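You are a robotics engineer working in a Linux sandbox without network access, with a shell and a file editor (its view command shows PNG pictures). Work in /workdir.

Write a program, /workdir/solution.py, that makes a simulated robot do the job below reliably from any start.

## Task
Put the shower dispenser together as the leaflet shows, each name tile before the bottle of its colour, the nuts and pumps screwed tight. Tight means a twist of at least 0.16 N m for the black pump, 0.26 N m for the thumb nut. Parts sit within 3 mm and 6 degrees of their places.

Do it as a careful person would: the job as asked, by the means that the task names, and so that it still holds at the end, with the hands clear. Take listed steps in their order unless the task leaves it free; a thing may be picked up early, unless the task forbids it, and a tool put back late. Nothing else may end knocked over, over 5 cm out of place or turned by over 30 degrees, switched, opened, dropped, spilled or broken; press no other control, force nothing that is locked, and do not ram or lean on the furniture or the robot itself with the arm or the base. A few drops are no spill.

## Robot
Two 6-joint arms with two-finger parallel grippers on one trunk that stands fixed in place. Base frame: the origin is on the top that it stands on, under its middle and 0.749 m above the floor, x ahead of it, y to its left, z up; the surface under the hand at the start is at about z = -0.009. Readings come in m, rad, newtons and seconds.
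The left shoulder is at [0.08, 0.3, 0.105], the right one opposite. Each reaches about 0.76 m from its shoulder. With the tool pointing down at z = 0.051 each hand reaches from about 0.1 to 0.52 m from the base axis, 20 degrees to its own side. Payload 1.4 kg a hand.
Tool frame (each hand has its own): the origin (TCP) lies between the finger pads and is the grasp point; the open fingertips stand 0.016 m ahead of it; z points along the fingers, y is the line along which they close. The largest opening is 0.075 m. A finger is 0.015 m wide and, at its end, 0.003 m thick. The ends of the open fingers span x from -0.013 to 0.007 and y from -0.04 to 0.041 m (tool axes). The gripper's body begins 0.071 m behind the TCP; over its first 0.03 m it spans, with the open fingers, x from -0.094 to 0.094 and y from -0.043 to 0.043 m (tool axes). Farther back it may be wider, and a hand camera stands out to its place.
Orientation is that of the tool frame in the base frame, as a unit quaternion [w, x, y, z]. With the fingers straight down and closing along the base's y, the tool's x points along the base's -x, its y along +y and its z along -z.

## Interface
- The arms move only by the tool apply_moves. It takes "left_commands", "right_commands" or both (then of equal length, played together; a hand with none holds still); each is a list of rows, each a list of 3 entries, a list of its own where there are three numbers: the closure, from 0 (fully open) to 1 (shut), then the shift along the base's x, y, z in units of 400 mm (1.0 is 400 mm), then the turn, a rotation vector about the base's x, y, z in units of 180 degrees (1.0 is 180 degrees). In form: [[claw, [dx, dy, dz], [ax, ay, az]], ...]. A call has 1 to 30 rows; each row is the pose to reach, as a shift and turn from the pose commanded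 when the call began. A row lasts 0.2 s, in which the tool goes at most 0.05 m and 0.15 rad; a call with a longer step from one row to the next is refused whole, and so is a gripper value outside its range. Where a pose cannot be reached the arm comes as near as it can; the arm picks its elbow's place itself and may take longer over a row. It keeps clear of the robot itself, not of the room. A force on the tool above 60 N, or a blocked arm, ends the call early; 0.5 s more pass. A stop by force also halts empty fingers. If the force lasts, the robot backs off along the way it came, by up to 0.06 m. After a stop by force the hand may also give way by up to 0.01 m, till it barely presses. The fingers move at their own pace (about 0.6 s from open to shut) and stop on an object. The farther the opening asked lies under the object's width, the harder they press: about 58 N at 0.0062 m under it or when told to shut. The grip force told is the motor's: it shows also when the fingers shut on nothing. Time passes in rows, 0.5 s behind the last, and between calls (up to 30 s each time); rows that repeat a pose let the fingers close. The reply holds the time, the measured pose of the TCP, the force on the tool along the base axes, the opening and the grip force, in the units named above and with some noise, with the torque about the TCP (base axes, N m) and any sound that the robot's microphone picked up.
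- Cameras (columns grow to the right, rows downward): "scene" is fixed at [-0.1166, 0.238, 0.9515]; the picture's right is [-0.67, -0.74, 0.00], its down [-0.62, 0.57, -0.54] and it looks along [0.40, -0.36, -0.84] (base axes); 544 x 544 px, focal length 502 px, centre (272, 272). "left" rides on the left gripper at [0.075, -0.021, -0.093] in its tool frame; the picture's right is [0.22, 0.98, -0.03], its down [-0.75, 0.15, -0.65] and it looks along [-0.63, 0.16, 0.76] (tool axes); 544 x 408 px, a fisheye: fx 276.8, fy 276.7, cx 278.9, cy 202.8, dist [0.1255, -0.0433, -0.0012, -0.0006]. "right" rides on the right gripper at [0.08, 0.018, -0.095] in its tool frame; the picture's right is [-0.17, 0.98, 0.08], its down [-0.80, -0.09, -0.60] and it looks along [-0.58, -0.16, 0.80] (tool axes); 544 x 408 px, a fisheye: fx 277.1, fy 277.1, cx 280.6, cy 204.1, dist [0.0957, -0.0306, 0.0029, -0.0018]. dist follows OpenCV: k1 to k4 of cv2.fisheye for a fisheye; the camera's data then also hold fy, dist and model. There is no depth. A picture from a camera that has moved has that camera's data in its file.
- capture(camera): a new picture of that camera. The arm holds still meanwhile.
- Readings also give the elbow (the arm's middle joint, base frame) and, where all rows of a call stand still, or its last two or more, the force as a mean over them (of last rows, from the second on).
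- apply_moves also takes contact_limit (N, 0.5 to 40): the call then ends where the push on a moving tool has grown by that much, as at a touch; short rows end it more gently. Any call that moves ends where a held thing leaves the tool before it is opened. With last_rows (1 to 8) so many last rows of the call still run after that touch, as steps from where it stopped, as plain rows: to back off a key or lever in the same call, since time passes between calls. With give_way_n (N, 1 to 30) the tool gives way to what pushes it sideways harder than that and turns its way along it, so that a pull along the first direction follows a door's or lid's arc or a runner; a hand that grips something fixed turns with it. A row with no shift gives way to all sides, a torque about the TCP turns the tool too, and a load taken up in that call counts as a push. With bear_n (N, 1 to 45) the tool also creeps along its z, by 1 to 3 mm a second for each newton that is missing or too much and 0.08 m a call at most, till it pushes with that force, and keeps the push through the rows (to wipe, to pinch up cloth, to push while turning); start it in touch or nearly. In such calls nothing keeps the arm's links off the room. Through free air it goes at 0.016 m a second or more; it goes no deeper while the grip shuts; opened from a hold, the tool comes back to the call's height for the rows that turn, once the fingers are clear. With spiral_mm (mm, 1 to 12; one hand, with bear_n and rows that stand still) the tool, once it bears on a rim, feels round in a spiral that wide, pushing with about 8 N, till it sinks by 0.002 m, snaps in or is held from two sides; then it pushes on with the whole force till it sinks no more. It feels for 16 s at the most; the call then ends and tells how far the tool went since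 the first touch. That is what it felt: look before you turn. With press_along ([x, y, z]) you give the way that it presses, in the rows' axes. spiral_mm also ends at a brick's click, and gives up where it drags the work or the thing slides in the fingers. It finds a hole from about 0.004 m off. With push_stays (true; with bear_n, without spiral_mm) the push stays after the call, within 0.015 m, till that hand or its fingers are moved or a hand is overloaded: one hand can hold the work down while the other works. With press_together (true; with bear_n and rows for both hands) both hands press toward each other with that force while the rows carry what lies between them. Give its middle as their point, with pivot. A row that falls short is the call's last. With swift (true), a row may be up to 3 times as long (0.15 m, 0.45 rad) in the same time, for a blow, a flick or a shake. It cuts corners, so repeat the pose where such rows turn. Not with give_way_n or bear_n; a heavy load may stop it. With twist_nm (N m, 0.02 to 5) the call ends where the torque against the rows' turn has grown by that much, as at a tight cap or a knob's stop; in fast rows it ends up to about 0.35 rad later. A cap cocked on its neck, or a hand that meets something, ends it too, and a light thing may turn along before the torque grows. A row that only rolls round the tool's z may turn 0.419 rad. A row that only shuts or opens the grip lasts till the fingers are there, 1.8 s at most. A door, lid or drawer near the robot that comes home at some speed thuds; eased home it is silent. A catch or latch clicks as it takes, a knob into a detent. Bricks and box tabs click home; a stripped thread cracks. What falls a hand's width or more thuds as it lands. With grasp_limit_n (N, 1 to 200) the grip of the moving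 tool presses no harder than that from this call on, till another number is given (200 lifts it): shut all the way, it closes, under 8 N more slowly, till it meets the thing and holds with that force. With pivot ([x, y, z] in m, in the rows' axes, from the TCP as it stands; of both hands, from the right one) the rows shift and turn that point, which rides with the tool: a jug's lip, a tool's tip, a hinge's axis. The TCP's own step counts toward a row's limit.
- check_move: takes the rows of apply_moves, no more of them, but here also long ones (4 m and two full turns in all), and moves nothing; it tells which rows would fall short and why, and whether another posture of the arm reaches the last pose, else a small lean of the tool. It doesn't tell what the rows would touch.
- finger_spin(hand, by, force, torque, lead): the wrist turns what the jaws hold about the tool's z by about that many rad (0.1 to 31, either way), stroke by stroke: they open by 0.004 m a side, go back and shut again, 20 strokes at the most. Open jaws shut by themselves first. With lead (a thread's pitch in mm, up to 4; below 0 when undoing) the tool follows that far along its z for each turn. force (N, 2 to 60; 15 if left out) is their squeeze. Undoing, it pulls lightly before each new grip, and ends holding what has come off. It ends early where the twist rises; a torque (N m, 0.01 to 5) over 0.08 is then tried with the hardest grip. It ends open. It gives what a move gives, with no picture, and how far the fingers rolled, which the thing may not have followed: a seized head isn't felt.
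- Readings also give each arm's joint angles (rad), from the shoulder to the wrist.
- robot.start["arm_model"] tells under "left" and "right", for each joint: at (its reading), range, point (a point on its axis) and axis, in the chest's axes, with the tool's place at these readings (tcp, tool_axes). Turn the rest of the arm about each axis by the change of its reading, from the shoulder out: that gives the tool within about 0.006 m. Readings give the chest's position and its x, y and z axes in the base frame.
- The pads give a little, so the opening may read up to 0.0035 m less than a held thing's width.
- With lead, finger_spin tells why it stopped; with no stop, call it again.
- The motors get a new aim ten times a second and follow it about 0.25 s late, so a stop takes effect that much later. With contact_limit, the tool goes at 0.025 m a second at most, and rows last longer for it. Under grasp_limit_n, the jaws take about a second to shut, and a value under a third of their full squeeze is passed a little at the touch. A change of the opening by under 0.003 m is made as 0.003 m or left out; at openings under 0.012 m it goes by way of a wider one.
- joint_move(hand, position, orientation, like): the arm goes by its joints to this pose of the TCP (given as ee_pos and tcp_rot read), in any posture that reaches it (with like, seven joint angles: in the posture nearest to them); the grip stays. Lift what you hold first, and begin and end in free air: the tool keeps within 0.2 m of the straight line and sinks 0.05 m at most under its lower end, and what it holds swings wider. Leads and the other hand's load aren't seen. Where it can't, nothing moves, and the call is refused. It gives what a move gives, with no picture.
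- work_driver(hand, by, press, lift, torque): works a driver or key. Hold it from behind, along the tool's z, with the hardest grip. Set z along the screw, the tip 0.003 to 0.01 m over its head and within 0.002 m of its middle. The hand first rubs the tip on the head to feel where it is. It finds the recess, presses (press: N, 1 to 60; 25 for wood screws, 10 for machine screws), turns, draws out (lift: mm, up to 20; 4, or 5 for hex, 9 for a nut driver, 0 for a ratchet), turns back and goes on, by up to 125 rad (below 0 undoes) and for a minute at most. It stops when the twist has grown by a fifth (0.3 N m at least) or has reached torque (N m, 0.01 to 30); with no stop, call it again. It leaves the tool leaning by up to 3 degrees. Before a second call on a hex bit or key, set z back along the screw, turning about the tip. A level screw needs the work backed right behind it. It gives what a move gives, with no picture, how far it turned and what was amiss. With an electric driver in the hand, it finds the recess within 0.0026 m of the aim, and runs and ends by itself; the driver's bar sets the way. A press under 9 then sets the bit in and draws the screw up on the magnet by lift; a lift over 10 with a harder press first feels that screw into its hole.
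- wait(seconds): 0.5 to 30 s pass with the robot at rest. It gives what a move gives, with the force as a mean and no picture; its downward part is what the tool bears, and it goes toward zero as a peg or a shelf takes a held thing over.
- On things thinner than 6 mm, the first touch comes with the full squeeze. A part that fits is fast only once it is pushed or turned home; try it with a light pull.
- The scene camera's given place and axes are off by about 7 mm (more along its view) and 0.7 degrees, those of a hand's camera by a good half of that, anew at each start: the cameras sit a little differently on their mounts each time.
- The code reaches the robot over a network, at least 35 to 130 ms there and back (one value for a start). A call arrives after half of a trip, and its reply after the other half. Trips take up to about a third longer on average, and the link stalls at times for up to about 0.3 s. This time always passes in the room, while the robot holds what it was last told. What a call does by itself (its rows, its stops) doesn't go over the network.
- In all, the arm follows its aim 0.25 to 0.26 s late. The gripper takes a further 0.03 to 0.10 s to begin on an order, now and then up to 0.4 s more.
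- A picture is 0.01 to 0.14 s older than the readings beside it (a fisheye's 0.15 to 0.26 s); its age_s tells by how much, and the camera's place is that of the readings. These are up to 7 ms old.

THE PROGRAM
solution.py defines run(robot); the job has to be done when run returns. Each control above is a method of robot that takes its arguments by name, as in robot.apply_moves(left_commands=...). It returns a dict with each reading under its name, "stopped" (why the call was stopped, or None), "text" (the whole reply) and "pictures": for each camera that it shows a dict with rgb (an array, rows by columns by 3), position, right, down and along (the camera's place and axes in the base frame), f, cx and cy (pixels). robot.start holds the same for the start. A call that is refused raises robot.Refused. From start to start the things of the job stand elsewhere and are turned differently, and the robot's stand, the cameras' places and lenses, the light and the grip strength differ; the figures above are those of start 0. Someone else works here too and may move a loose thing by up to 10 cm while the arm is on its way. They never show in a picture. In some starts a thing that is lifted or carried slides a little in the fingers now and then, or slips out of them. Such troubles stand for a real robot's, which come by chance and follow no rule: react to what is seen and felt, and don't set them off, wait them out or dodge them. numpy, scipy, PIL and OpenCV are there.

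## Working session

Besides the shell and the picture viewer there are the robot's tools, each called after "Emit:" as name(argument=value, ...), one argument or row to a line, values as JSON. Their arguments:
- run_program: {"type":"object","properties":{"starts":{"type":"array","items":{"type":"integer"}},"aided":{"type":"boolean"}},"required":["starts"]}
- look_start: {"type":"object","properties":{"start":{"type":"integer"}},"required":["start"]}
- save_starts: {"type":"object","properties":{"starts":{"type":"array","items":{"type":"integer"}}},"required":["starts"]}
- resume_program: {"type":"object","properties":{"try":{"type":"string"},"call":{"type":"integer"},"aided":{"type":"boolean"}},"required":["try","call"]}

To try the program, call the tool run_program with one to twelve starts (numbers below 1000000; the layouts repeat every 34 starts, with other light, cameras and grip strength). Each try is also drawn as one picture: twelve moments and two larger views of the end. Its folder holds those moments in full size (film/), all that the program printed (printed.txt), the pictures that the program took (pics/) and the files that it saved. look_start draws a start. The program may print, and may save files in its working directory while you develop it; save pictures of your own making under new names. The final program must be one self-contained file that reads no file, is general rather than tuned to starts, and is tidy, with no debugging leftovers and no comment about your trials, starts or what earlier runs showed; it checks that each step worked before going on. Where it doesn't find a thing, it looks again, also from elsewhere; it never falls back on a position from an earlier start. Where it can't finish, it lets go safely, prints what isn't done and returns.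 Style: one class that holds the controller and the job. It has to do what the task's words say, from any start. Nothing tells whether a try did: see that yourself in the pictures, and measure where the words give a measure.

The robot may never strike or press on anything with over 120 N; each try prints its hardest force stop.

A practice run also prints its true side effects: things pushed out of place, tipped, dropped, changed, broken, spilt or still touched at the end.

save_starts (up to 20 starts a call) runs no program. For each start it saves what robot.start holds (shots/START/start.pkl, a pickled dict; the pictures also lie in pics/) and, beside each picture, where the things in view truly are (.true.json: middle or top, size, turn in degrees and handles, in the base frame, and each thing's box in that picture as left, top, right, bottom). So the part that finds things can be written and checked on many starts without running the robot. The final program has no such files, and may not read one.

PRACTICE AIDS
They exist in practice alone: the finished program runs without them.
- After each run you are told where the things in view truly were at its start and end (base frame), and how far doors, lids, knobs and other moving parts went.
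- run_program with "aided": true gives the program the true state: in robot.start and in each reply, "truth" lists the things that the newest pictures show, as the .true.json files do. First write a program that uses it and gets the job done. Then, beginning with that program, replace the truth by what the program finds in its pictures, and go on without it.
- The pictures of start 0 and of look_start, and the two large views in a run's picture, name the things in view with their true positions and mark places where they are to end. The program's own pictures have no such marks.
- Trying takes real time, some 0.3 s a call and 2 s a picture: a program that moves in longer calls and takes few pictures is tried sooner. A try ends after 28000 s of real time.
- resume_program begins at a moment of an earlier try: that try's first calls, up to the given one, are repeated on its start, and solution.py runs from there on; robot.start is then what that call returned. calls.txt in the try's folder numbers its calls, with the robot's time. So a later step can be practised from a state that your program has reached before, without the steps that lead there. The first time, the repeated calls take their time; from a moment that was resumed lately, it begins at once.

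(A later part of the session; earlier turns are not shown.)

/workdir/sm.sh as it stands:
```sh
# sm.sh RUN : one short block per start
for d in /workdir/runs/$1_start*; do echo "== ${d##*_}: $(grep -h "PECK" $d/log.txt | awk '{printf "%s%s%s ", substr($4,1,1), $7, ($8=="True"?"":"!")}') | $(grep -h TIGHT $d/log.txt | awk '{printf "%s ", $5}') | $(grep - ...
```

Emit:
run_program(
  starts=[102,87,106,112,85,91,94,82,84,88,103,96],
  aided=true,
)

```text
start 102: the program ran to its end; ended at 3308 s after 1523 calls; force stops 0; side effects: none; picture: runs/044_start102/film.png
truly, at the start (base frame, m): orange bottle middle [0.406, 0.202, 0.062], turned 49.0 degrees; orange name tile middle [0.264, 0.168, 0.015], turned -93.0 degrees; cream bottle middle [0.109, -0.017, 0.062], turned -9.0 degrees; cream name tile middle [0.26, 0.088, 0.015], turned -93.0 degrees; teal bottle middle [0.442, -0.17, 0.062], turned -24.0 degrees; teal name tile middle [0.257, 0.007, 0.015], turned 87.0 degrees; locking bar middle [0.185, -0.17, 0.007], turned 92.0 degrees; black pump middle [0.108, -0.556, 0.013], turned -139.0 degrees; black pump middle [0.198, -0.596, 0.004], turned -38.0 degrees; black pump middle [0.455, -0.378, 0.012], turned 60.0 degrees; thumb nut middle [0.085, -0.492, -0.001], turned 129.0 degrees; thumb nut middle [0.176, -0.577, -0.001], turned -165.0 degrees; dispenser stand middle [0.326, -0.236, 0.061], turned -88.0 degrees; tile holder middle [0.26, 0.088, -0.001], turned -93.0 degrees; pump holder middle [0.382, -0.567, 0.104], turned -57.0 degrees; bar rest middle [0.185, -0.17, -0.003], turned -95.0 degrees
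truly, at the end (base frame, m): orange bottle middle [0.338, -0.154, 0.07], turned 2.0 degrees; orange name tile middle [0.278, -0.156, 0.026], turned -88.0 degrees; cream bottle middle [0.341, -0.236, 0.07], turned -88.0 degrees; cream name tile middle [0.281, -0.237, 0.026], turned -88.0 degrees; teal bottle middle [0.344, -0.317, 0.07], turned 92.0 degrees; teal name tile middle [0.284, -0.318, 0.026], turned -88.0 degrees; locking bar middle [0.342, -0.234, 0.117], turned -88.0 degrees; black pump middle [0.349, -0.236, 0.105], turned 87.0 degrees; black pump middle [0.352, -0.314, 0.105], turned 106.0 degrees; black pump middle [0.346, -0.154, 0.105], turned 89.0 degrees; thumb nut middle [0.346, -0.375, 0.128], turned -70.0 degrees; thumb nut middle [0.337, -0.095, 0.128], turned -27.0 degrees; dispenser stand middle [0.324, -0.236, 0.061], turned -88.0 degrees; pump holder middle [0.382, -0.567, 0.104], turned -57.0 degrees
A nut is tight after 6.81 turns.
Mishap: the nut is not where it was
A nut is tight after 6.88 turns.
A pump is tight after 2.20 turns.
A pump is tight after 2.18 turns.
A pump is tight after 2.20 turns.
The dispenser is assembled.

start 87: the program ran to its end; ended at 3584 s after 1639 calls; force stops 0; side effects: none; picture: runs/044_start87/film.png
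truly, at the start (base frame, m): orange bottle middle [0.289, 0.543, 0.064], turned -13.0 degrees; orange name tile middle [0.194, 0.589, 0.017], turned 98.0 degrees; cream bottle middle [0.463, 0.555, 0.064], turned -104.0 degrees; cream name tile middle [0.183, 0.669, 0.017], turned 98.0 degrees; teal bottle middle [0.117, 0.523, 0.064], turned -78.0 degrees; teal name tile middle [0.205, 0.509, 0.017], turned 98.0 degrees; locking bar middle [0.188, 0.288, 0.009], turned 94.0 degrees; black pump middle [0.178, -0.092, 0.014], turned 139.0 degrees; black pump middle [0.126, 0.13, 0.006], turned 161.0 degrees; black pump middle [0.255, 0.06, 0.017], turned 76.0 degrees; thumb nut middle [0.454, 0.065, 0.001], turned 73.0 degrees; thumb nut middle [0.301, -0.137, 0.001], turned -93.0 degrees; dispenser stand middle [0.295, 0.295, 0.063], turned -83.0 degrees; leaflet middle [0.584, 0.268, 0.12], turned -87.0 degrees; bar rest middle [0.191, 0.287, -0.001], turned -86.0 degrees; pump holder middle [0.363, -0.019, 0.047], turned -65.0 degrees
truly, at the end (base frame, m): orange bottle middle [0.302, 0.378, 0.073], turned 96.0 degrees; orange name tile middle [0.243, 0.371, 0.028], turned 97.0 degrees; cream bottle middle [0.312, 0.298, 0.073], turned -84.0 degrees; cream name tile middle [0.252, 0.291, 0.028], turned -83.0 degrees; teal bottle middle [0.322, 0.217, 0.073], turned -174.0 degrees; teal name tile middle [0.262, 0.21, 0.028], turned 97.0 degrees; locking bar middle [0.312, 0.297, 0.119], turned 96.0 degrees; black pump middle [0.327, 0.223, 0.107], turned 140.0 degrees; black pump middle [0.318, 0.304, 0.107], turned 139.0 degrees; black pump middle [0.31, 0.378, 0.107], turned 91.0 degrees; thumb nut middle [0.329, 0.158, 0.13], turned -10.0 degrees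; thumb nut middle [0.295, 0.437, 0.13], turned -124.0 degrees; dispenser stand middle [0.295, 0.296, 0.063], turned -83.0 degrees; bar rest middle [0.191, 0.287, -0.001], turned -86.0 degrees
A nut is tight after 7.29 turns.
A nut is tight after 7.32 turns.
A pump is tight after 2.14 turns.
A pump is tight after 2.13 turns.
A pump is tight after 2.13 turns.
The dispenser is assembled.

start 106: the program ran to its end; ended at 3399 s after 1612 calls; force stops 0; side effects: none; picture: runs/044_start106/film.png
truly, at the start (base frame, m): orange bottle middle [0.485, 0.574, 0.059], turned 154.0 degrees; orange name tile middle [0.33, 0.611, 0.016], turned 77.0 degrees; cream bottle middle [0.13, 0.378, 0.059], turned -178.0 degrees; cream name tile middle [0.295, 0.465, 0.016], turned 77.0 degrees; teal bottle middle [0.144, 0.548, 0.059], turned -144.0 degrees; teal name tile middle [0.312, 0.538, 0.016], turned 77.0 degrees; locking bar middle [0.246, 0.223, 0.009], turned 85.0 degrees; black pump middle [0.477, 0.265, 0.005], turned -148.0 degrees; black pump middle [0.254, -0.114, 0.005], turned -69.0 degrees; thumb nut middle [0.125, 0.049, 0.0], turned -155.0 degrees; thumb nut middle [0.517, 0.185, 0.0], turned -7.0 degrees; dispenser stand middle [0.344, 0.208, 0.058], turned -95.0 degrees; pump holder middle [0.402, -0.128, 0.043], turned -113.0 degrees; bar rest middle [0.246, 0.223, 0.0], turned -94.0 degrees; tile holder middle [0.312, 0.538, 0.001], turned -103.0 degrees; leaflet middle [0.652, 0.123, 0.116], turned -97.0 degrees
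truly, at the end (base frame, m): orange bottle middle [0.364, 0.29, 0.067], turned -10.0 degrees; orange name tile middle [0.309, 0.3, 0.026], turned 81.0 degrees; cream bottle middle [0.351, 0.216, 0.067], turned 80.0 degrees; cream name tile middle [0.297, 0.225, 0.026], turned 80.0 degrees; teal bottle middle [0.339, 0.142, 0.067], turned 80.0 degrees; teal name tile middle [0.284, 0.151, 0.026], turned 80.0 degrees; locking bar middle [0.351, 0.215, 0.11], turned -100.0 degrees; black pump middle [0.365, 0.298, 0.099], turned 171.0 degrees; black pump middle [0.336, 0.148, 0.099], turned -155.0 degrees; black pump middle [0.348, 0.222, 0.099], turned -152.0 degrees; thumb nut middle [0.33, 0.087, 0.12], turned 177.0 degrees; thumb nut middle [0.373, 0.344, 0.12], turned -67.0 degrees; dispenser stand middle [0.336, 0.219, 0.058], turned -100.0 degrees; bar rest middle [0.246, 0.223, 0.0], turned -94.0 degrees; pump holder middle [0.402, -0.128, 0.043], turned -113.0 degrees
A nut is tight after 6.32 turns.
A nut is tight after 6.36 turns.
A pump is tight after 1.88 turns.
A pump is tight after 1.88 turns.
A pump is tight after 1.87 turns.
The dispenser is assembled.

start 112: the program ran to its end; ended at 3486 s after 1692 calls; force stops 0; side effects: none; picture: runs/044_start112/film.png
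truly, at the start (base frame, m): orange bottle middle [0.298, 0.483, 0.071], turned 74.0 degrees; orange name tile middle [0.157, 0.575, 0.024], turned -80.0 degrees; cream bottle middle [0.277, 0.734, 0.071], turned -150.0 degrees; cream name tile middle [0.172, 0.495, 0.024], turned -80.0 degrees; teal bottle middle [0.341, 0.568, 0.071], turned 27.0 degrees; teal name tile middle [0.142, 0.655, 0.024], turned 100.0 degrees; locking bar middle [0.194, 0.243, 0.016], turned 95.0 degrees; black pump middle [0.279, -0.181, 0.021], turned -83.0 degrees; black pump middle [0.135, 0.033, 0.012], turned 163.0 degrees; black pump middle [0.327, -0.037, 0.023], turned -92.0 degrees; thumb nut middle [0.177, 0.01, 0.007], turned 153.0 degrees; thumb nut middle [0.129, 0.193, 0.007], turned -173.0 degrees; dispenser stand middle [0.321, 0.238, 0.069], turned -83.0 degrees; leaflet middle [0.605, 0.292, 0.137], turned -86.0 degrees; pump holder middle [0.315, -0.08, 0.053], turned -68.0 degrees; bar rest middle [0.194, 0.243, 0.006], turned -85.0 degrees
truly, at the end (base frame, m): orange bottle middle [0.329, 0.321, 0.079], turned 96.0 degrees; orange name tile middle [0.269, 0.314, 0.035], turned 97.0 degrees; cream bottle middle [0.338, 0.24, 0.079], turned -174.0 degrees; cream name tile middle [0.278, 0.233, 0.035], turned -83.0 degrees; teal bottle middle [0.348, 0.16, 0.079], turned 6.0 degrees; teal name tile middle [0.288, 0.152, 0.035], turned 97.0 degrees; locking bar middle [0.337, 0.24, 0.126], turned 97.0 degrees; black pump middle [0.342, 0.165, 0.114], turned -130.0 degrees; black pump middle [0.331, 0.241, 0.114], turned -98.0 degrees; black pump middle [0.321, 0.323, 0.114], turned -105.0 degrees; thumb nut middle [0.322, 0.38, 0.137], turned -136.0 degrees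; thumb nut middle [0.355, 0.101, 0.137], turned 107.0 degrees; dispenser stand middle [0.321, 0.239, 0.069], turned -83.0 degrees; bar rest middle [0.194, 0.243, 0.006], turned -85.0 degrees; pump holder middle [0.315, -0.08, 0.053], turned -68.0 degrees
A nut is tight after 5.94 turns.
A nut is tight after 5.96 turns.
A pump is tight after 1.76 turns.
A pump is tight after 1.76 turns.
A pump is tight after 1.70 turns.
The dispenser is assembled.

start 85: the program ran to its end; ended at 3454 s after 1672 calls; force stops 0; side effects: none; picture: runs/044_start85/film.png
truly, at the start (base frame, m): orange bottle middle [0.42, 0.125, 0.06], turned -109.0 degrees; orange name tile middle [0.272, 0.075, 0.018], turned -84.0 degrees; cream bottle middle [0.438, -0.036, 0.06], turned -75.0 degrees; cream name tile middle [0.279, 0.003, 0.018], turned 96.0 degrees; teal bottle middle [0.111, 0.158, 0.06], turned 145.0 degrees; teal name tile middle [0.265, 0.147, 0.018], turned -84.0 degrees; locking bar middle [0.163, -0.219, 0.012], turned -99.0 degrees; black pump middle [0.401, -0.442, 0.008], turned 22.0 degrees; black pump middle [0.117, -0.525, 0.008], turned -136.0 degrees; black pump middle [0.32, -0.36, 0.017], turned 14.0 degrees; thumb nut middle [0.4, -0.332, 0.003], turned 93.0 degrees; thumb nut middle [0.239, -0.379, 0.003], turned -125.0 degrees; dispenser stand middle [0.293, -0.202, 0.059], turned -96.0 degrees; leaflet middle [0.586, -0.267, 0.137], turned -95.0 degrees; pump holder middle [0.296, -0.504, 0.044], turned -96.0 degrees; tile holder middle [0.272, 0.075, 0.004], turned -84.0 degrees
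truly, at the end (base frame, m): orange bottle middle [0.307, -0.129, 0.068], turned 173.0 degrees; orange name tile middle [0.253, -0.123, 0.028], turned -97.0 degrees; cream bottle middle [0.3, -0.201, 0.068], turned -96.0 degrees; cream name tile middle [0.246, -0.196, 0.028], turned 83.0 degrees; teal bottle middle [0.292, -0.273, 0.068], turned 86.0 degrees; teal name tile middle [0.238, -0.267, 0.028], turned -96.0 degrees; locking bar middle [0.299, -0.201, 0.109], turned 84.0 degrees; black pump middle [0.301, -0.125, 0.098], turned -126.0 degrees; black pump middle [0.29, -0.266, 0.098], turned -164.0 degrees; black pump middle [0.297, -0.195, 0.098], turned -156.0 degrees; thumb nut middle [0.286, -0.326, 0.119], turned 80.0 degrees; thumb nut middle [0.313, -0.077, 0.119], turned 84.0 degrees; dispenser stand middle [0.284, -0.2, 0.059], turned -96.0 degrees; pump holder middle [0.296, -0.504, 0.044], turned -96.0 degrees; bar rest middle [0.159, -0.219, 0.003], turned -97.0 degrees
A nut is tight after 5.26 turns.
A nut is tight after 5.31 turns.
A pump is tight after 1.79 turns.
A pump is tight after 1.79 turns.
A pump is tight after 1.81 turns.
The dispenser is assembled.

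start 91: the program ran to its end; ended at 3343 s after 1583 calls; force stops 0; side effects: none; picture: runs/044_start91/film.png
truly, at the start (base frame, m): orange bottle middle [0.448, 0.016, 0.062], turned 73.0 degrees; orange name tile middle [0.294, 0.201, 0.019], turned -88.0 degrees; cream bottle middle [0.143, 0.086, 0.062], turned 5.0 degrees; cream name tile middle [0.291, 0.275, 0.019], turned 92.0 degrees; teal bottle middle [0.448, 0.151, 0.062], turned -110.0 degrees; teal name tile middle [0.296, 0.127, 0.019], turned -88.0 degrees; locking bar middle [0.181, -0.143, 0.014], turned 90.0 degrees; black pump middle [0.243, -0.618, 0.009], turned -164.0 degrees; black pump middle [0.431, -0.194, 0.02], turned -146.0 degrees; black pump middle [0.167, -0.422, 0.02], turned -50.0 degrees; thumb nut middle [0.208, -0.635, 0.004], turned -151.0 degrees; thumb nut middle [0.428, -0.433, 0.004], turned -155.0 degrees; tile holder middle [0.294, 0.201, 0.004], turned -88.0 degrees; dispenser stand middle [0.322, -0.153, 0.061], turned -92.0 degrees; pump holder middle [0.358, -0.527, 0.046], turned -80.0 degrees; bar rest middle [0.181, -0.143, 0.004], turned -106.0 degrees
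truly, at the end (base frame, m): orange bottle middle [0.336, -0.078, 0.07], turned -5.0 degrees; orange name tile middle [0.282, -0.074, 0.029], turned -94.0 degrees; cream bottle middle [0.332, -0.152, 0.07], turned -95.0 degrees; cream name tile middle [0.277, -0.149, 0.029], turned 86.0 degrees; teal bottle middle [0.327, -0.226, 0.07], turned -93.0 degrees; teal name tile middle [0.272, -0.222, 0.029], turned 87.0 degrees; locking bar middle [0.332, -0.152, 0.112], turned -94.0 degrees; black pump middle [0.331, -0.073, 0.101], turned -136.0 degrees; black pump middle [0.325, -0.149, 0.101], turned -113.0 degrees; black pump middle [0.32, -0.225, 0.101], turned -99.0 degrees; thumb nut middle [0.34, -0.024, 0.122], turned 133.0 degrees; tile holder middle [0.294, 0.199, 0.004], turned -89.0 degrees; dispenser stand middle [0.316, -0.151, 0.061], turned -94.0 degrees
A nut is tight after 6.58 turns.
A nut is tight after 6.56 turns.
A pump is tight after 1.74 turns.
A pump is tight after 1.73 turns.
A pump is tight after 1.74 turns.
The dispenser is assembled.

start 94: the program ran to its end; ended at 3444 s after 1705 calls; force stops 0; side effects: none; picture: runs/044_start94/film.png
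truly, at the start (base frame, m): orange bottle middle [0.422, -0.122, 0.06], turned -10.0 degrees; orange name tile middle [0.18, 0.075, 0.019], turned 100.0 degrees; cream bottle middle [0.335, 0.219, 0.06], turned 118.0 degrees; cream name tile middle [0.193, 0.005, 0.019], turned 100.0 degrees; teal bottle middle [0.343, 0.048, 0.06], turned 140.0 degrees; teal name tile middle [0.206, -0.065, 0.019], turned 100.0 degrees; locking bar middle [0.213, -0.281, 0.014], turned 94.0 degrees; black pump middle [0.398, -0.765, 0.009], turned -37.0 degrees; black pump middle [0.385, -0.312, 0.021], turned 61.0 degrees; black pump middle [0.055, -0.494, 0.009], turned -128.0 degrees; thumb nut middle [0.207, -0.592, 0.004], turned 121.0 degrees; thumb nut middle [0.105, -0.448, 0.004], turned 39.0 degrees; dispenser stand middle [0.32, -0.305, 0.059], turned -83.0 degrees; bar rest middle [0.213, -0.281, 0.004], turned -86.0 degrees; leaflet middle [0.638, -0.244, 0.131], turned -87.0 degrees; pump holder middle [0.373, -0.615, 0.096], turned -116.0 degrees
truly, at the end (base frame, m): orange bottle middle [0.324, -0.231, 0.067], turned -83.0 degrees; orange name tile middle [0.272, -0.239, 0.028], turned 98.0 degrees; cream bottle middle [0.334, -0.303, 0.067], turned 98.0 degrees; cream name tile middle [0.282, -0.31, 0.028], turned 98.0 degrees; teal bottle middle [0.343, -0.372, 0.067], turned 7.0 degrees; teal name tile middle [0.291, -0.379, 0.028], turned 98.0 degrees; locking bar middle [0.334, -0.303, 0.108], turned -82.0 degrees; black pump middle [0.328, -0.226, 0.097], turned 148.0 degrees; black pump middle [0.339, -0.298, 0.097], turned 130.0 degrees; black pump middle [0.34, -0.366, 0.097], turned -152.0 degrees; thumb nut middle [0.317, -0.18, 0.118],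 turned -3.0 degrees; thumb nut middle [0.35, -0.424, 0.118], turned 36.0 degrees; dispenser stand middle [0.319, -0.304, 0.059], turned -82.0 degrees; bar rest middle [0.213, -0.281, 0.004], turned -86.0 degrees
A nut is tight after 5.67 turns.
A nut is tight after 5.85 turns.
A pump is tight after 1.98 turns.
A pump is tight after 1.98 turns.
A pump is tight after 1.99 turns.
The dispenser is assembled.

start 82: the program ran to its end; ended at 3425 s after 1674 calls; force stops 0; side effects: none; picture: runs/044_start82/film.png
truly, at the start (base frame, m): orange bottle middle [0.255, 0.217, 0.056], turned -7.0 degrees; orange name tile middle [0.317, -0.015, 0.015], turned 89.0 degrees; cream bottle middle [0.412, 0.035, 0.056], turned -69.0 degrees; cream name tile middle [0.318, 0.127, 0.015], turned 89.0 degrees; teal bottle middle [0.13, 0.014, 0.056], turned 137.0 degrees; teal name tile middle [0.317, 0.056, 0.015], turned 89.0 degrees; locking bar middle [0.179, -0.191, 0.01], turned 93.0 degrees; black pump middle [0.492, -0.301, 0.004], turned -14.0 degrees; black pump middle [0.46, -0.358, 0.004], turned -5.0 degrees; black pump middle [0.203, -0.436, 0.004], turned -117.0 degrees; thumb nut middle [0.433, -0.283, 0.0], turned -31.0 degrees; thumb nut middle [0.27, -0.624, 0.0], turned 110.0 degrees; dispenser stand middle [0.329, -0.216, 0.055], turned -88.0 degrees; pump holder middle [0.42, -0.516, 0.093], turned 120.0 degrees; leaflet middle [0.651, -0.251, 0.126], turned -88.0 degrees; bar rest middle [0.184, -0.191, 0.0], turned -67.0 degrees
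truly, at the end (base frame, m): orange bottle middle [0.336, -0.143, 0.063], turned 2.0 degrees; orange name tile middle [0.283, -0.145, 0.024], turned 93.0 degrees; cream bottle middle [0.339, -0.214, 0.063], turned -88.0 degrees; cream name tile middle [0.286, -0.216, 0.024], turned 93.0 degrees; teal bottle middle [0.343, -0.286, 0.063], turned -177.0 degrees; teal name tile middle [0.29, -0.288, 0.024], turned -87.0 degrees; locking bar middle [0.339, -0.214, 0.104], turned -87.0 degrees; black pump middle [0.335, -0.15, 0.094], turned -8.0 degrees; black pump middle [0.336, -0.221, 0.094], turned -29.0 degrees; black pump middle [0.348, -0.291, 0.094], turned 46.0 degrees; thumb nut middle [0.334, -0.091, 0.114], turned -1.0 degrees; thumb nut middle [0.345, -0.338, 0.114], turned -162.0 degrees; pump holder middle [0.42, -0.516, 0.093], turned 120.0 degrees; dispenser stand middle [0.324, -0.215, 0.055], turned -87.0 degrees
A nut is tight after 6.84 turns.
A nut is tight after 6.80 turns.
A pump is tight after 2.43 turns.
A pump is tight after 2.44 turns.
A pump is tight after 2.44 turns.
The dispenser is assembled.

start 84: the program ran to its end; ended at 3335 s after 1588 calls; force stops 0; side effects: none; picture: runs/044_start84/film.png
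truly, at the start (base frame, m): orange bottle middle [0.359, 0.56, 0.054], turned 99.0 degrees; orange name tile middle [0.147, 0.588, 0.014], turned -81.0 degrees; cream bottle middle [0.302, 0.501, 0.054], turned -19.0 degrees; cream name tile middle [0.158, 0.519, 0.014], turned -81.0 degrees; teal bottle middle [0.375, 0.399, 0.054], turned -2.0 degrees; teal name tile middle [0.169, 0.449, 0.014], turned 99.0 degrees; locking bar middle [0.166, 0.257, 0.008], turned 89.0 degrees; black pump middle [0.244, -0.074, 0.011], turned 165.0 degrees; black pump middle [0.367, -0.205, 0.011], turned 67.0 degrees; black pump middle [0.349, 0.051, 0.015], turned 30.0 degrees; dispenser stand middle [0.313, 0.189, 0.053], turned -73.0 degrees; pump holder middle [0.346, -0.09, 0.039], turned -84.0 degrees; leaflet middle [0.613, 0.187, 0.127], turned -86.0 degrees; bar rest middle [0.166, 0.257, -0.001], turned -91.0 degrees; tile holder middle [0.158, 0.519, -0.001], turned -81.0 degrees
truly, at the end (base frame, m): orange bottle middle [0.313, 0.263, 0.062], turned 15.0 degrees; orange name tile middle [0.263, 0.249, 0.023], turned -76.0 degrees; cream bottle middle [0.333, 0.195, 0.062], turned -75.0 degrees; cream name tile middle [0.281, 0.181, 0.023], turned -75.0 degrees; teal bottle middle [0.351, 0.127, 0.062], turned -76.0 degrees; teal name tile middle [0.3, 0.113, 0.023], turned -74.0 degrees; locking bar middle [0.333, 0.194, 0.102], turned 105.0 degrees; black pump middle [0.332, 0.202, 0.092], turned -174.0 degrees; black pump middle [0.352, 0.134, 0.092], turned 174.0 degrees; black pump middle [0.312, 0.27, 0.092], turned -165.0 degrees; thumb nut middle [0.365, 0.077, 0.112], turned 119.0 degrees; thumb nut middle [0.3, 0.313, 0.112], turned -55.0 degrees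; dispenser stand middle [0.318, 0.191, 0.053], turned -75.0 degrees; bar rest middle [0.166, 0.257, -0.001], turned -91.0 degrees
Mishap: stopped in row 6 (left hand): the held thing left the tool; the commanded pose is now the measured one
A nut is tight after 6.40 turns.
A nut is tight after 6.37 turns.
A pump is tight after 1.99 turns.
A pump is tight after 1.99 turns.
A pump is tight after 2.05 turns.
The dispenser is assembled.

start 88: the program ran to its end; ended at 3768 s after 1749 calls; force stops 0; side effects: none; picture: runs/044_start88/film.png
truly, at the start (base frame, m): orange bottle middle [0.31, 0.475, 0.058], turned 87.0 degrees; orange name tile middle [0.144, 0.5, 0.016], turned -94.0 degrees; cream bottle middle [0.423, 0.122, 0.058], turned -14.0 degrees; cream name tile middle [0.149, 0.575, 0.016], turned 86.0 degrees; teal bottle middle [0.344, 0.603, 0.058], turned -164.0 degrees; teal name tile middle [0.138, 0.426, 0.016], turned -94.0 degrees; locking bar middle [0.176, 0.2, 0.009], turned 87.0 degrees; black pump middle [0.196, -0.174, 0.006], turned -13.0 degrees; black pump middle [0.275, -0.129, 0.005], turned -71.0 degrees; black pump middle [0.395, -0.209, 0.013], turned 33.0 degrees; thumb nut middle [0.347, -0.259, 0.0], turned 104.0 degrees; thumb nut middle [0.438, 0.05, 0.0], turned -145.0 degrees; dispenser stand middle [0.338, 0.22, 0.057], turned -103.0 degrees; pump holder middle [0.322, -0.08, 0.042], turned -104.0 degrees; leaflet middle [0.639, 0.228, 0.136], turned -88.0 degrees; bar rest middle [0.172, 0.202, -0.001], turned -96.0 degrees
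truly, at the end (base frame, m): orange bottle middle [0.37, 0.29, 0.066], turned 165.0 degrees; orange name tile middle [0.317, 0.304, 0.025], turned -104.0 degrees; cream bottle middle [0.353, 0.218, 0.066], turned -15.0 degrees; cream name tile middle [0.299, 0.231, 0.025], turned 76.0 degrees; teal bottle middle [0.336, 0.145, 0.066], turned -104.0 degrees; teal name tile middle [0.281, 0.158, 0.025], turned -103.0 degrees; locking bar middle [0.354, 0.217, 0.109], turned -104.0 degrees; black pump middle [0.34, 0.139, 0.098], turned 37.0 degrees; black pump middle [0.358, 0.212, 0.098], turned 39.0 degrees; black pump middle [0.375, 0.284, 0.098], turned 39.0 degrees; thumb nut middle [0.323, 0.092, 0.119], turned 22.0 degrees; thumb nut middle [0.383, 0.343, 0.119], turned 39.0 degrees; dispenser stand middle [0.338, 0.221, 0.057], turned -104.0 degrees
A nut is tight after 6.25 turns.
A nut is tight after 6.40 turns.
A pump is tight after 2.36 turns.
A pump is tight after 2.35 turns.
A pump is tight after 2.35 turns.
The dispenser is assembled.

start 103: the program ran to its end; ended at 3662 s after 1757 calls; force stops 0; side effects: none; picture: runs/044_start103/film.png
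truly, at the start (base frame, m): orange bottle middle [0.548, 0.301, 0.058], turned 127.0 degrees; orange name tile middle [0.304, 0.329, 0.014], turned 58.0 degrees; cream bottle middle [0.407, -0.017, 0.058], turned 25.0 degrees; cream name tile middle [0.264, 0.264, 0.014], turned 58.0 degrees; teal bottle middle [0.153, 0.199, 0.058], turned 147.0 degrees; teal name tile middle [0.345, 0.393, 0.014], turned 58.0 degrees; locking bar middle [0.145, -0.005, 0.008], turned 84.0 degrees; black pump middle [0.293, -0.344, 0.013], turned -178.0 degrees; black pump middle [0.341, -0.443, 0.005], turned 82.0 degrees; black pump middle [0.187, -0.364, 0.017], turned -64.0 degrees; thumb nut middle [0.152, -0.327, -0.002], turned 18.0 degrees; thumb nut middle [0.539, -0.293, -0.002], turned -42.0 degrees; pump holder middle [0.295, -0.285, 0.041], turned -57.0 degrees; tile holder middle [0.304, 0.329, -0.001], turned -122.0 degrees; dispenser stand middle [0.281, 0.005, 0.057], turned -96.0 degrees; leaflet middle [0.616, -0.016, 0.116], turned -91.0 degrees
truly, at the end (base frame, m): orange bottle middle [0.305, 0.079, 0.066], turned -6.0 degrees; orange name tile middle [0.249, 0.086, 0.024], turned 83.0 degrees; cream bottle middle [0.296, 0.004, 0.066], turned -8.0 degrees; cream name tile middle [0.24, 0.01, 0.024], turned 83.0 degrees; teal bottle middle [0.287, -0.072, 0.066], turned 172.0 degrees; teal name tile middle [0.231, -0.065, 0.024], turned 83.0 degrees; locking bar middle [0.297, 0.005, 0.109], turned 83.0 degrees; black pump middle [0.298, 0.077, 0.098], turned -78.0 degrees; black pump middle [0.288, 0.005, 0.098], turned -95.0 degrees; thumb nut middle [0.311, 0.135, 0.12], turned 72.0 degrees; thumb nut middle [0.281, -0.127, 0.12], turned 54.0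 degrees; pump holder middle [0.295, -0.285, 0.041], turned -57.0 degrees; tile holder middle [0.306, 0.329, -0.001], turned -122.0 degrees
A nut is tight after 6.99 turns.
A nut is tight after 7.21 turns.
A pump is tight after 1.71 turns.
A pump is tight after 1.72 turns.
A pump is tight after 1.71 turns.
The dispenser is assembled.

start 96: the program ran to its end; ended at 3186 s after 1497 calls; force stops 0; side effects: none; picture: runs/044_start96/film.png
truly, at the start (base frame, m): orange bottle middle [0.449, -0.157, 0.056], turned 166.0 degrees; orange name tile middle [0.346, 0.104, 0.015], turned 73.0 degrees; cream bottle middle [0.154, 0.131, 0.056], turned 47.0 degrees; cream name tile middle [0.389, 0.24, 0.015], turned 73.0 degrees; teal bottle middle [0.087, -0.084, 0.056], turned 107.0 degrees; teal name tile middle [0.367, 0.172, 0.015], turned 73.0 degrees; locking bar middle [0.211, -0.187, 0.01], turned 90.0 degrees; black pump middle [0.339, -0.606, 0.013], turned 132.0 degrees; black pump middle [0.547, -0.443, 0.012], turned -4.0 degrees; black pump middle [0.267, -0.455, 0.005], turned 13.0 degrees; thumb nut middle [0.239, -0.442, 0.0], turned -128.0 degrees; thumb nut middle [0.145, -0.18, 0.0], turned 166.0 degrees; tile holder middle [0.367, 0.172, 0.001], turned -107.0 degrees; pump holder middle [0.497, -0.457, 0.041], turned -85.0 degrees; bar rest middle [0.214, -0.19, 0.0], turned -91.0 degrees; dispenser stand middle [0.328, -0.158, 0.055], turned -90.0 degrees
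truly, at the end (base frame, m): orange bottle middle [0.344, -0.086, 0.064], turned 89.0 degrees; orange name tile middle [0.29, -0.085, 0.025], turned 89.0 degrees; cream bottle middle [0.344, -0.158, 0.064], turned -91.0 degrees; cream name tile middle [0.29, -0.158, 0.025], turned 90.0 degrees; teal bottle middle [0.343, -0.229, 0.064], turned 180.0 degrees; teal name tile middle [0.289, -0.229, 0.025], turned -90.0 degrees; locking bar middle [0.343, -0.158, 0.105], turned -91.0 degrees; black pump middle [0.343, -0.079, 0.094], turned -173.0 degrees; black pump middle [0.345, -0.223, 0.094], turned 169.0 degrees; black pump middle [0.344, -0.151, 0.094], turned 177.0 degrees; thumb nut middle [0.344, -0.034, 0.115], turned 161.0 degrees; thumb nut middle [0.342, -0.282, 0.115], turned 125.0 degrees; bar rest middle [0.214, -0.19, 0.0], turned -91.0 degrees
A nut is tight after 5.32 turns.
A nut is tight after 5.03 turns.
A pump is tight after 1.92 turns.
A pump is tight after 1.92 turns.
A pump is tight after 1.93 turns.
The dispenser is assembled.
```

```bash
cd /workdir && ls && ./sm.sh 044 | head -120
```

```text
build.py
data
dev
lay.py
lg.sh
m.py
pics
runs
shots
sm.sh
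solution.py
src
start0
v
z.py
== start102: b1 b1 b2 b1 b1 n2 n1 p1 p1 p1 p1 p1 p1 t1 t1 t1  | 6.81 6.88 2.20 2.18 2.20  | t3308 238 {}
605 t1289 MISHAP nut the nut is not where it was @ advance take
619 t1320 SEARCH nut 3 missing 1 -> 0
== start103: b1 b1 b1 b1 b1 n1 n1 p1 p2 p1 p6 p1 p1 t5 t1 t1  | 6.99 7.21 1.71 1.72 1.71  | t3662 345 {}
910 t1890 SEARCH pump 3 missing 1 -> 1
910 t1890 SEARCH pump 3 missing 1 -> 0
1368 t2847 SEARCH pump 36 missing 1 -> 0
== start106: b1 b1 b1 b1 b1 n1 n1 p1 p1 p1 p1 p1 p8! p1 p4 t1 t1 t1  | 6.32 6.36 1.88 1.88 1.87  | t3399 260 {}
1297 t2763 RETRY pump
   MOVED dispenser stand (0.339, 0.215, 0.058) [0.336, 0.219, 0.058] call 1468
== start112: b2 b1 b1 b1 b1 n1 n1 p1 p2 p1 p1 p1 p8! p1 p1 t1 t3 t1  | 5.94 5.96 1.76 1.76 1.70  | t3486 248 {}
1360 t2836 RETRY pump
== start82: b1 b1 b1 b1 b1 n1 n1 p1 p2 p1 p8! p1 p3 p1 p1 t1 t1 t1  | 6.84 6.80 2.43 2.44 2.44  | t3425 254 {}
1161 t2376 RETRY pump
== start84: b1 b1 b1 b1 b1 n1 n1 p1 p4 p1 p2 p1 p2 t1 t1 t1  | 6.40 6.37 1.99 1.99 2.05  | t3335 250 {}
   #246 apply_moves stopped in row 6 (left hand): the held thing left the tool; the commanded pose is now the measured one
248 t533 MISHAP bar stopped in row 6 (left hand): the held thing left the tool; the commanded pose is now the measured one @ advance glide f
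327 t674 SEARCH bar 33 missing 1 -> 0
== start85: b1 b1 b1 b1 b1 n6 n1 p1 p1 p1 p1 p1 p6 t1 t1 t1  | 5.26 5.31 1.79 1.79 1.81  | t3454 260 {}
367 t797 SEARCH nut 3 missing 1 -> 1
367 t797 SEARCH nut 3 missing 1 -> 1
734 t1474 SEARCH nut 34 missing 1 -> 0
== start87: b1 b1 b1 b1 b1 n1 n1 p1 p5 p1 p2 p1 p1 t1 t1 t1  | 7.29 7.32 2.14 2.13 2.13  | t3584 282 {}
== start88: b1 b1 b2 b1 b1 n1 n1 p1 p2 p1 p1 p1 p3 t2 t1 t1  | 6.25 6.40 2.36 2.35 2.35  | t3768 296 {}
== start91: b1 b1 b1 b1 b2 n1 n1 p1 p3 p1 p3 p1 p1 t1 t1 t1  | 6.58 6.56 1.74 1.73 1.74  | t3343 247 {}
== start94: b1 b1 b1 b1 b1 n1 n1 p1 p1 p8! p1 p6 p1 p3 p1 p1 t1 t1 t2  | 5.67 5.85 1.98 1.98 1.99  | t3444 278 {}
854 t1775 RETRY pump
958 t1948 RETRY pump
== start96: b1 b1 b1 b1 b1 n1 n1 p1 p2 p1 p1 p1 p1 t1 t1 t1  | 5.32 5.03 1.92 1.92 1.93  | t3186 238 {}
   MOVED pump holder (0.496, -0.457, 0.041) [0.48, -0.461, 0.043] call 1151
```

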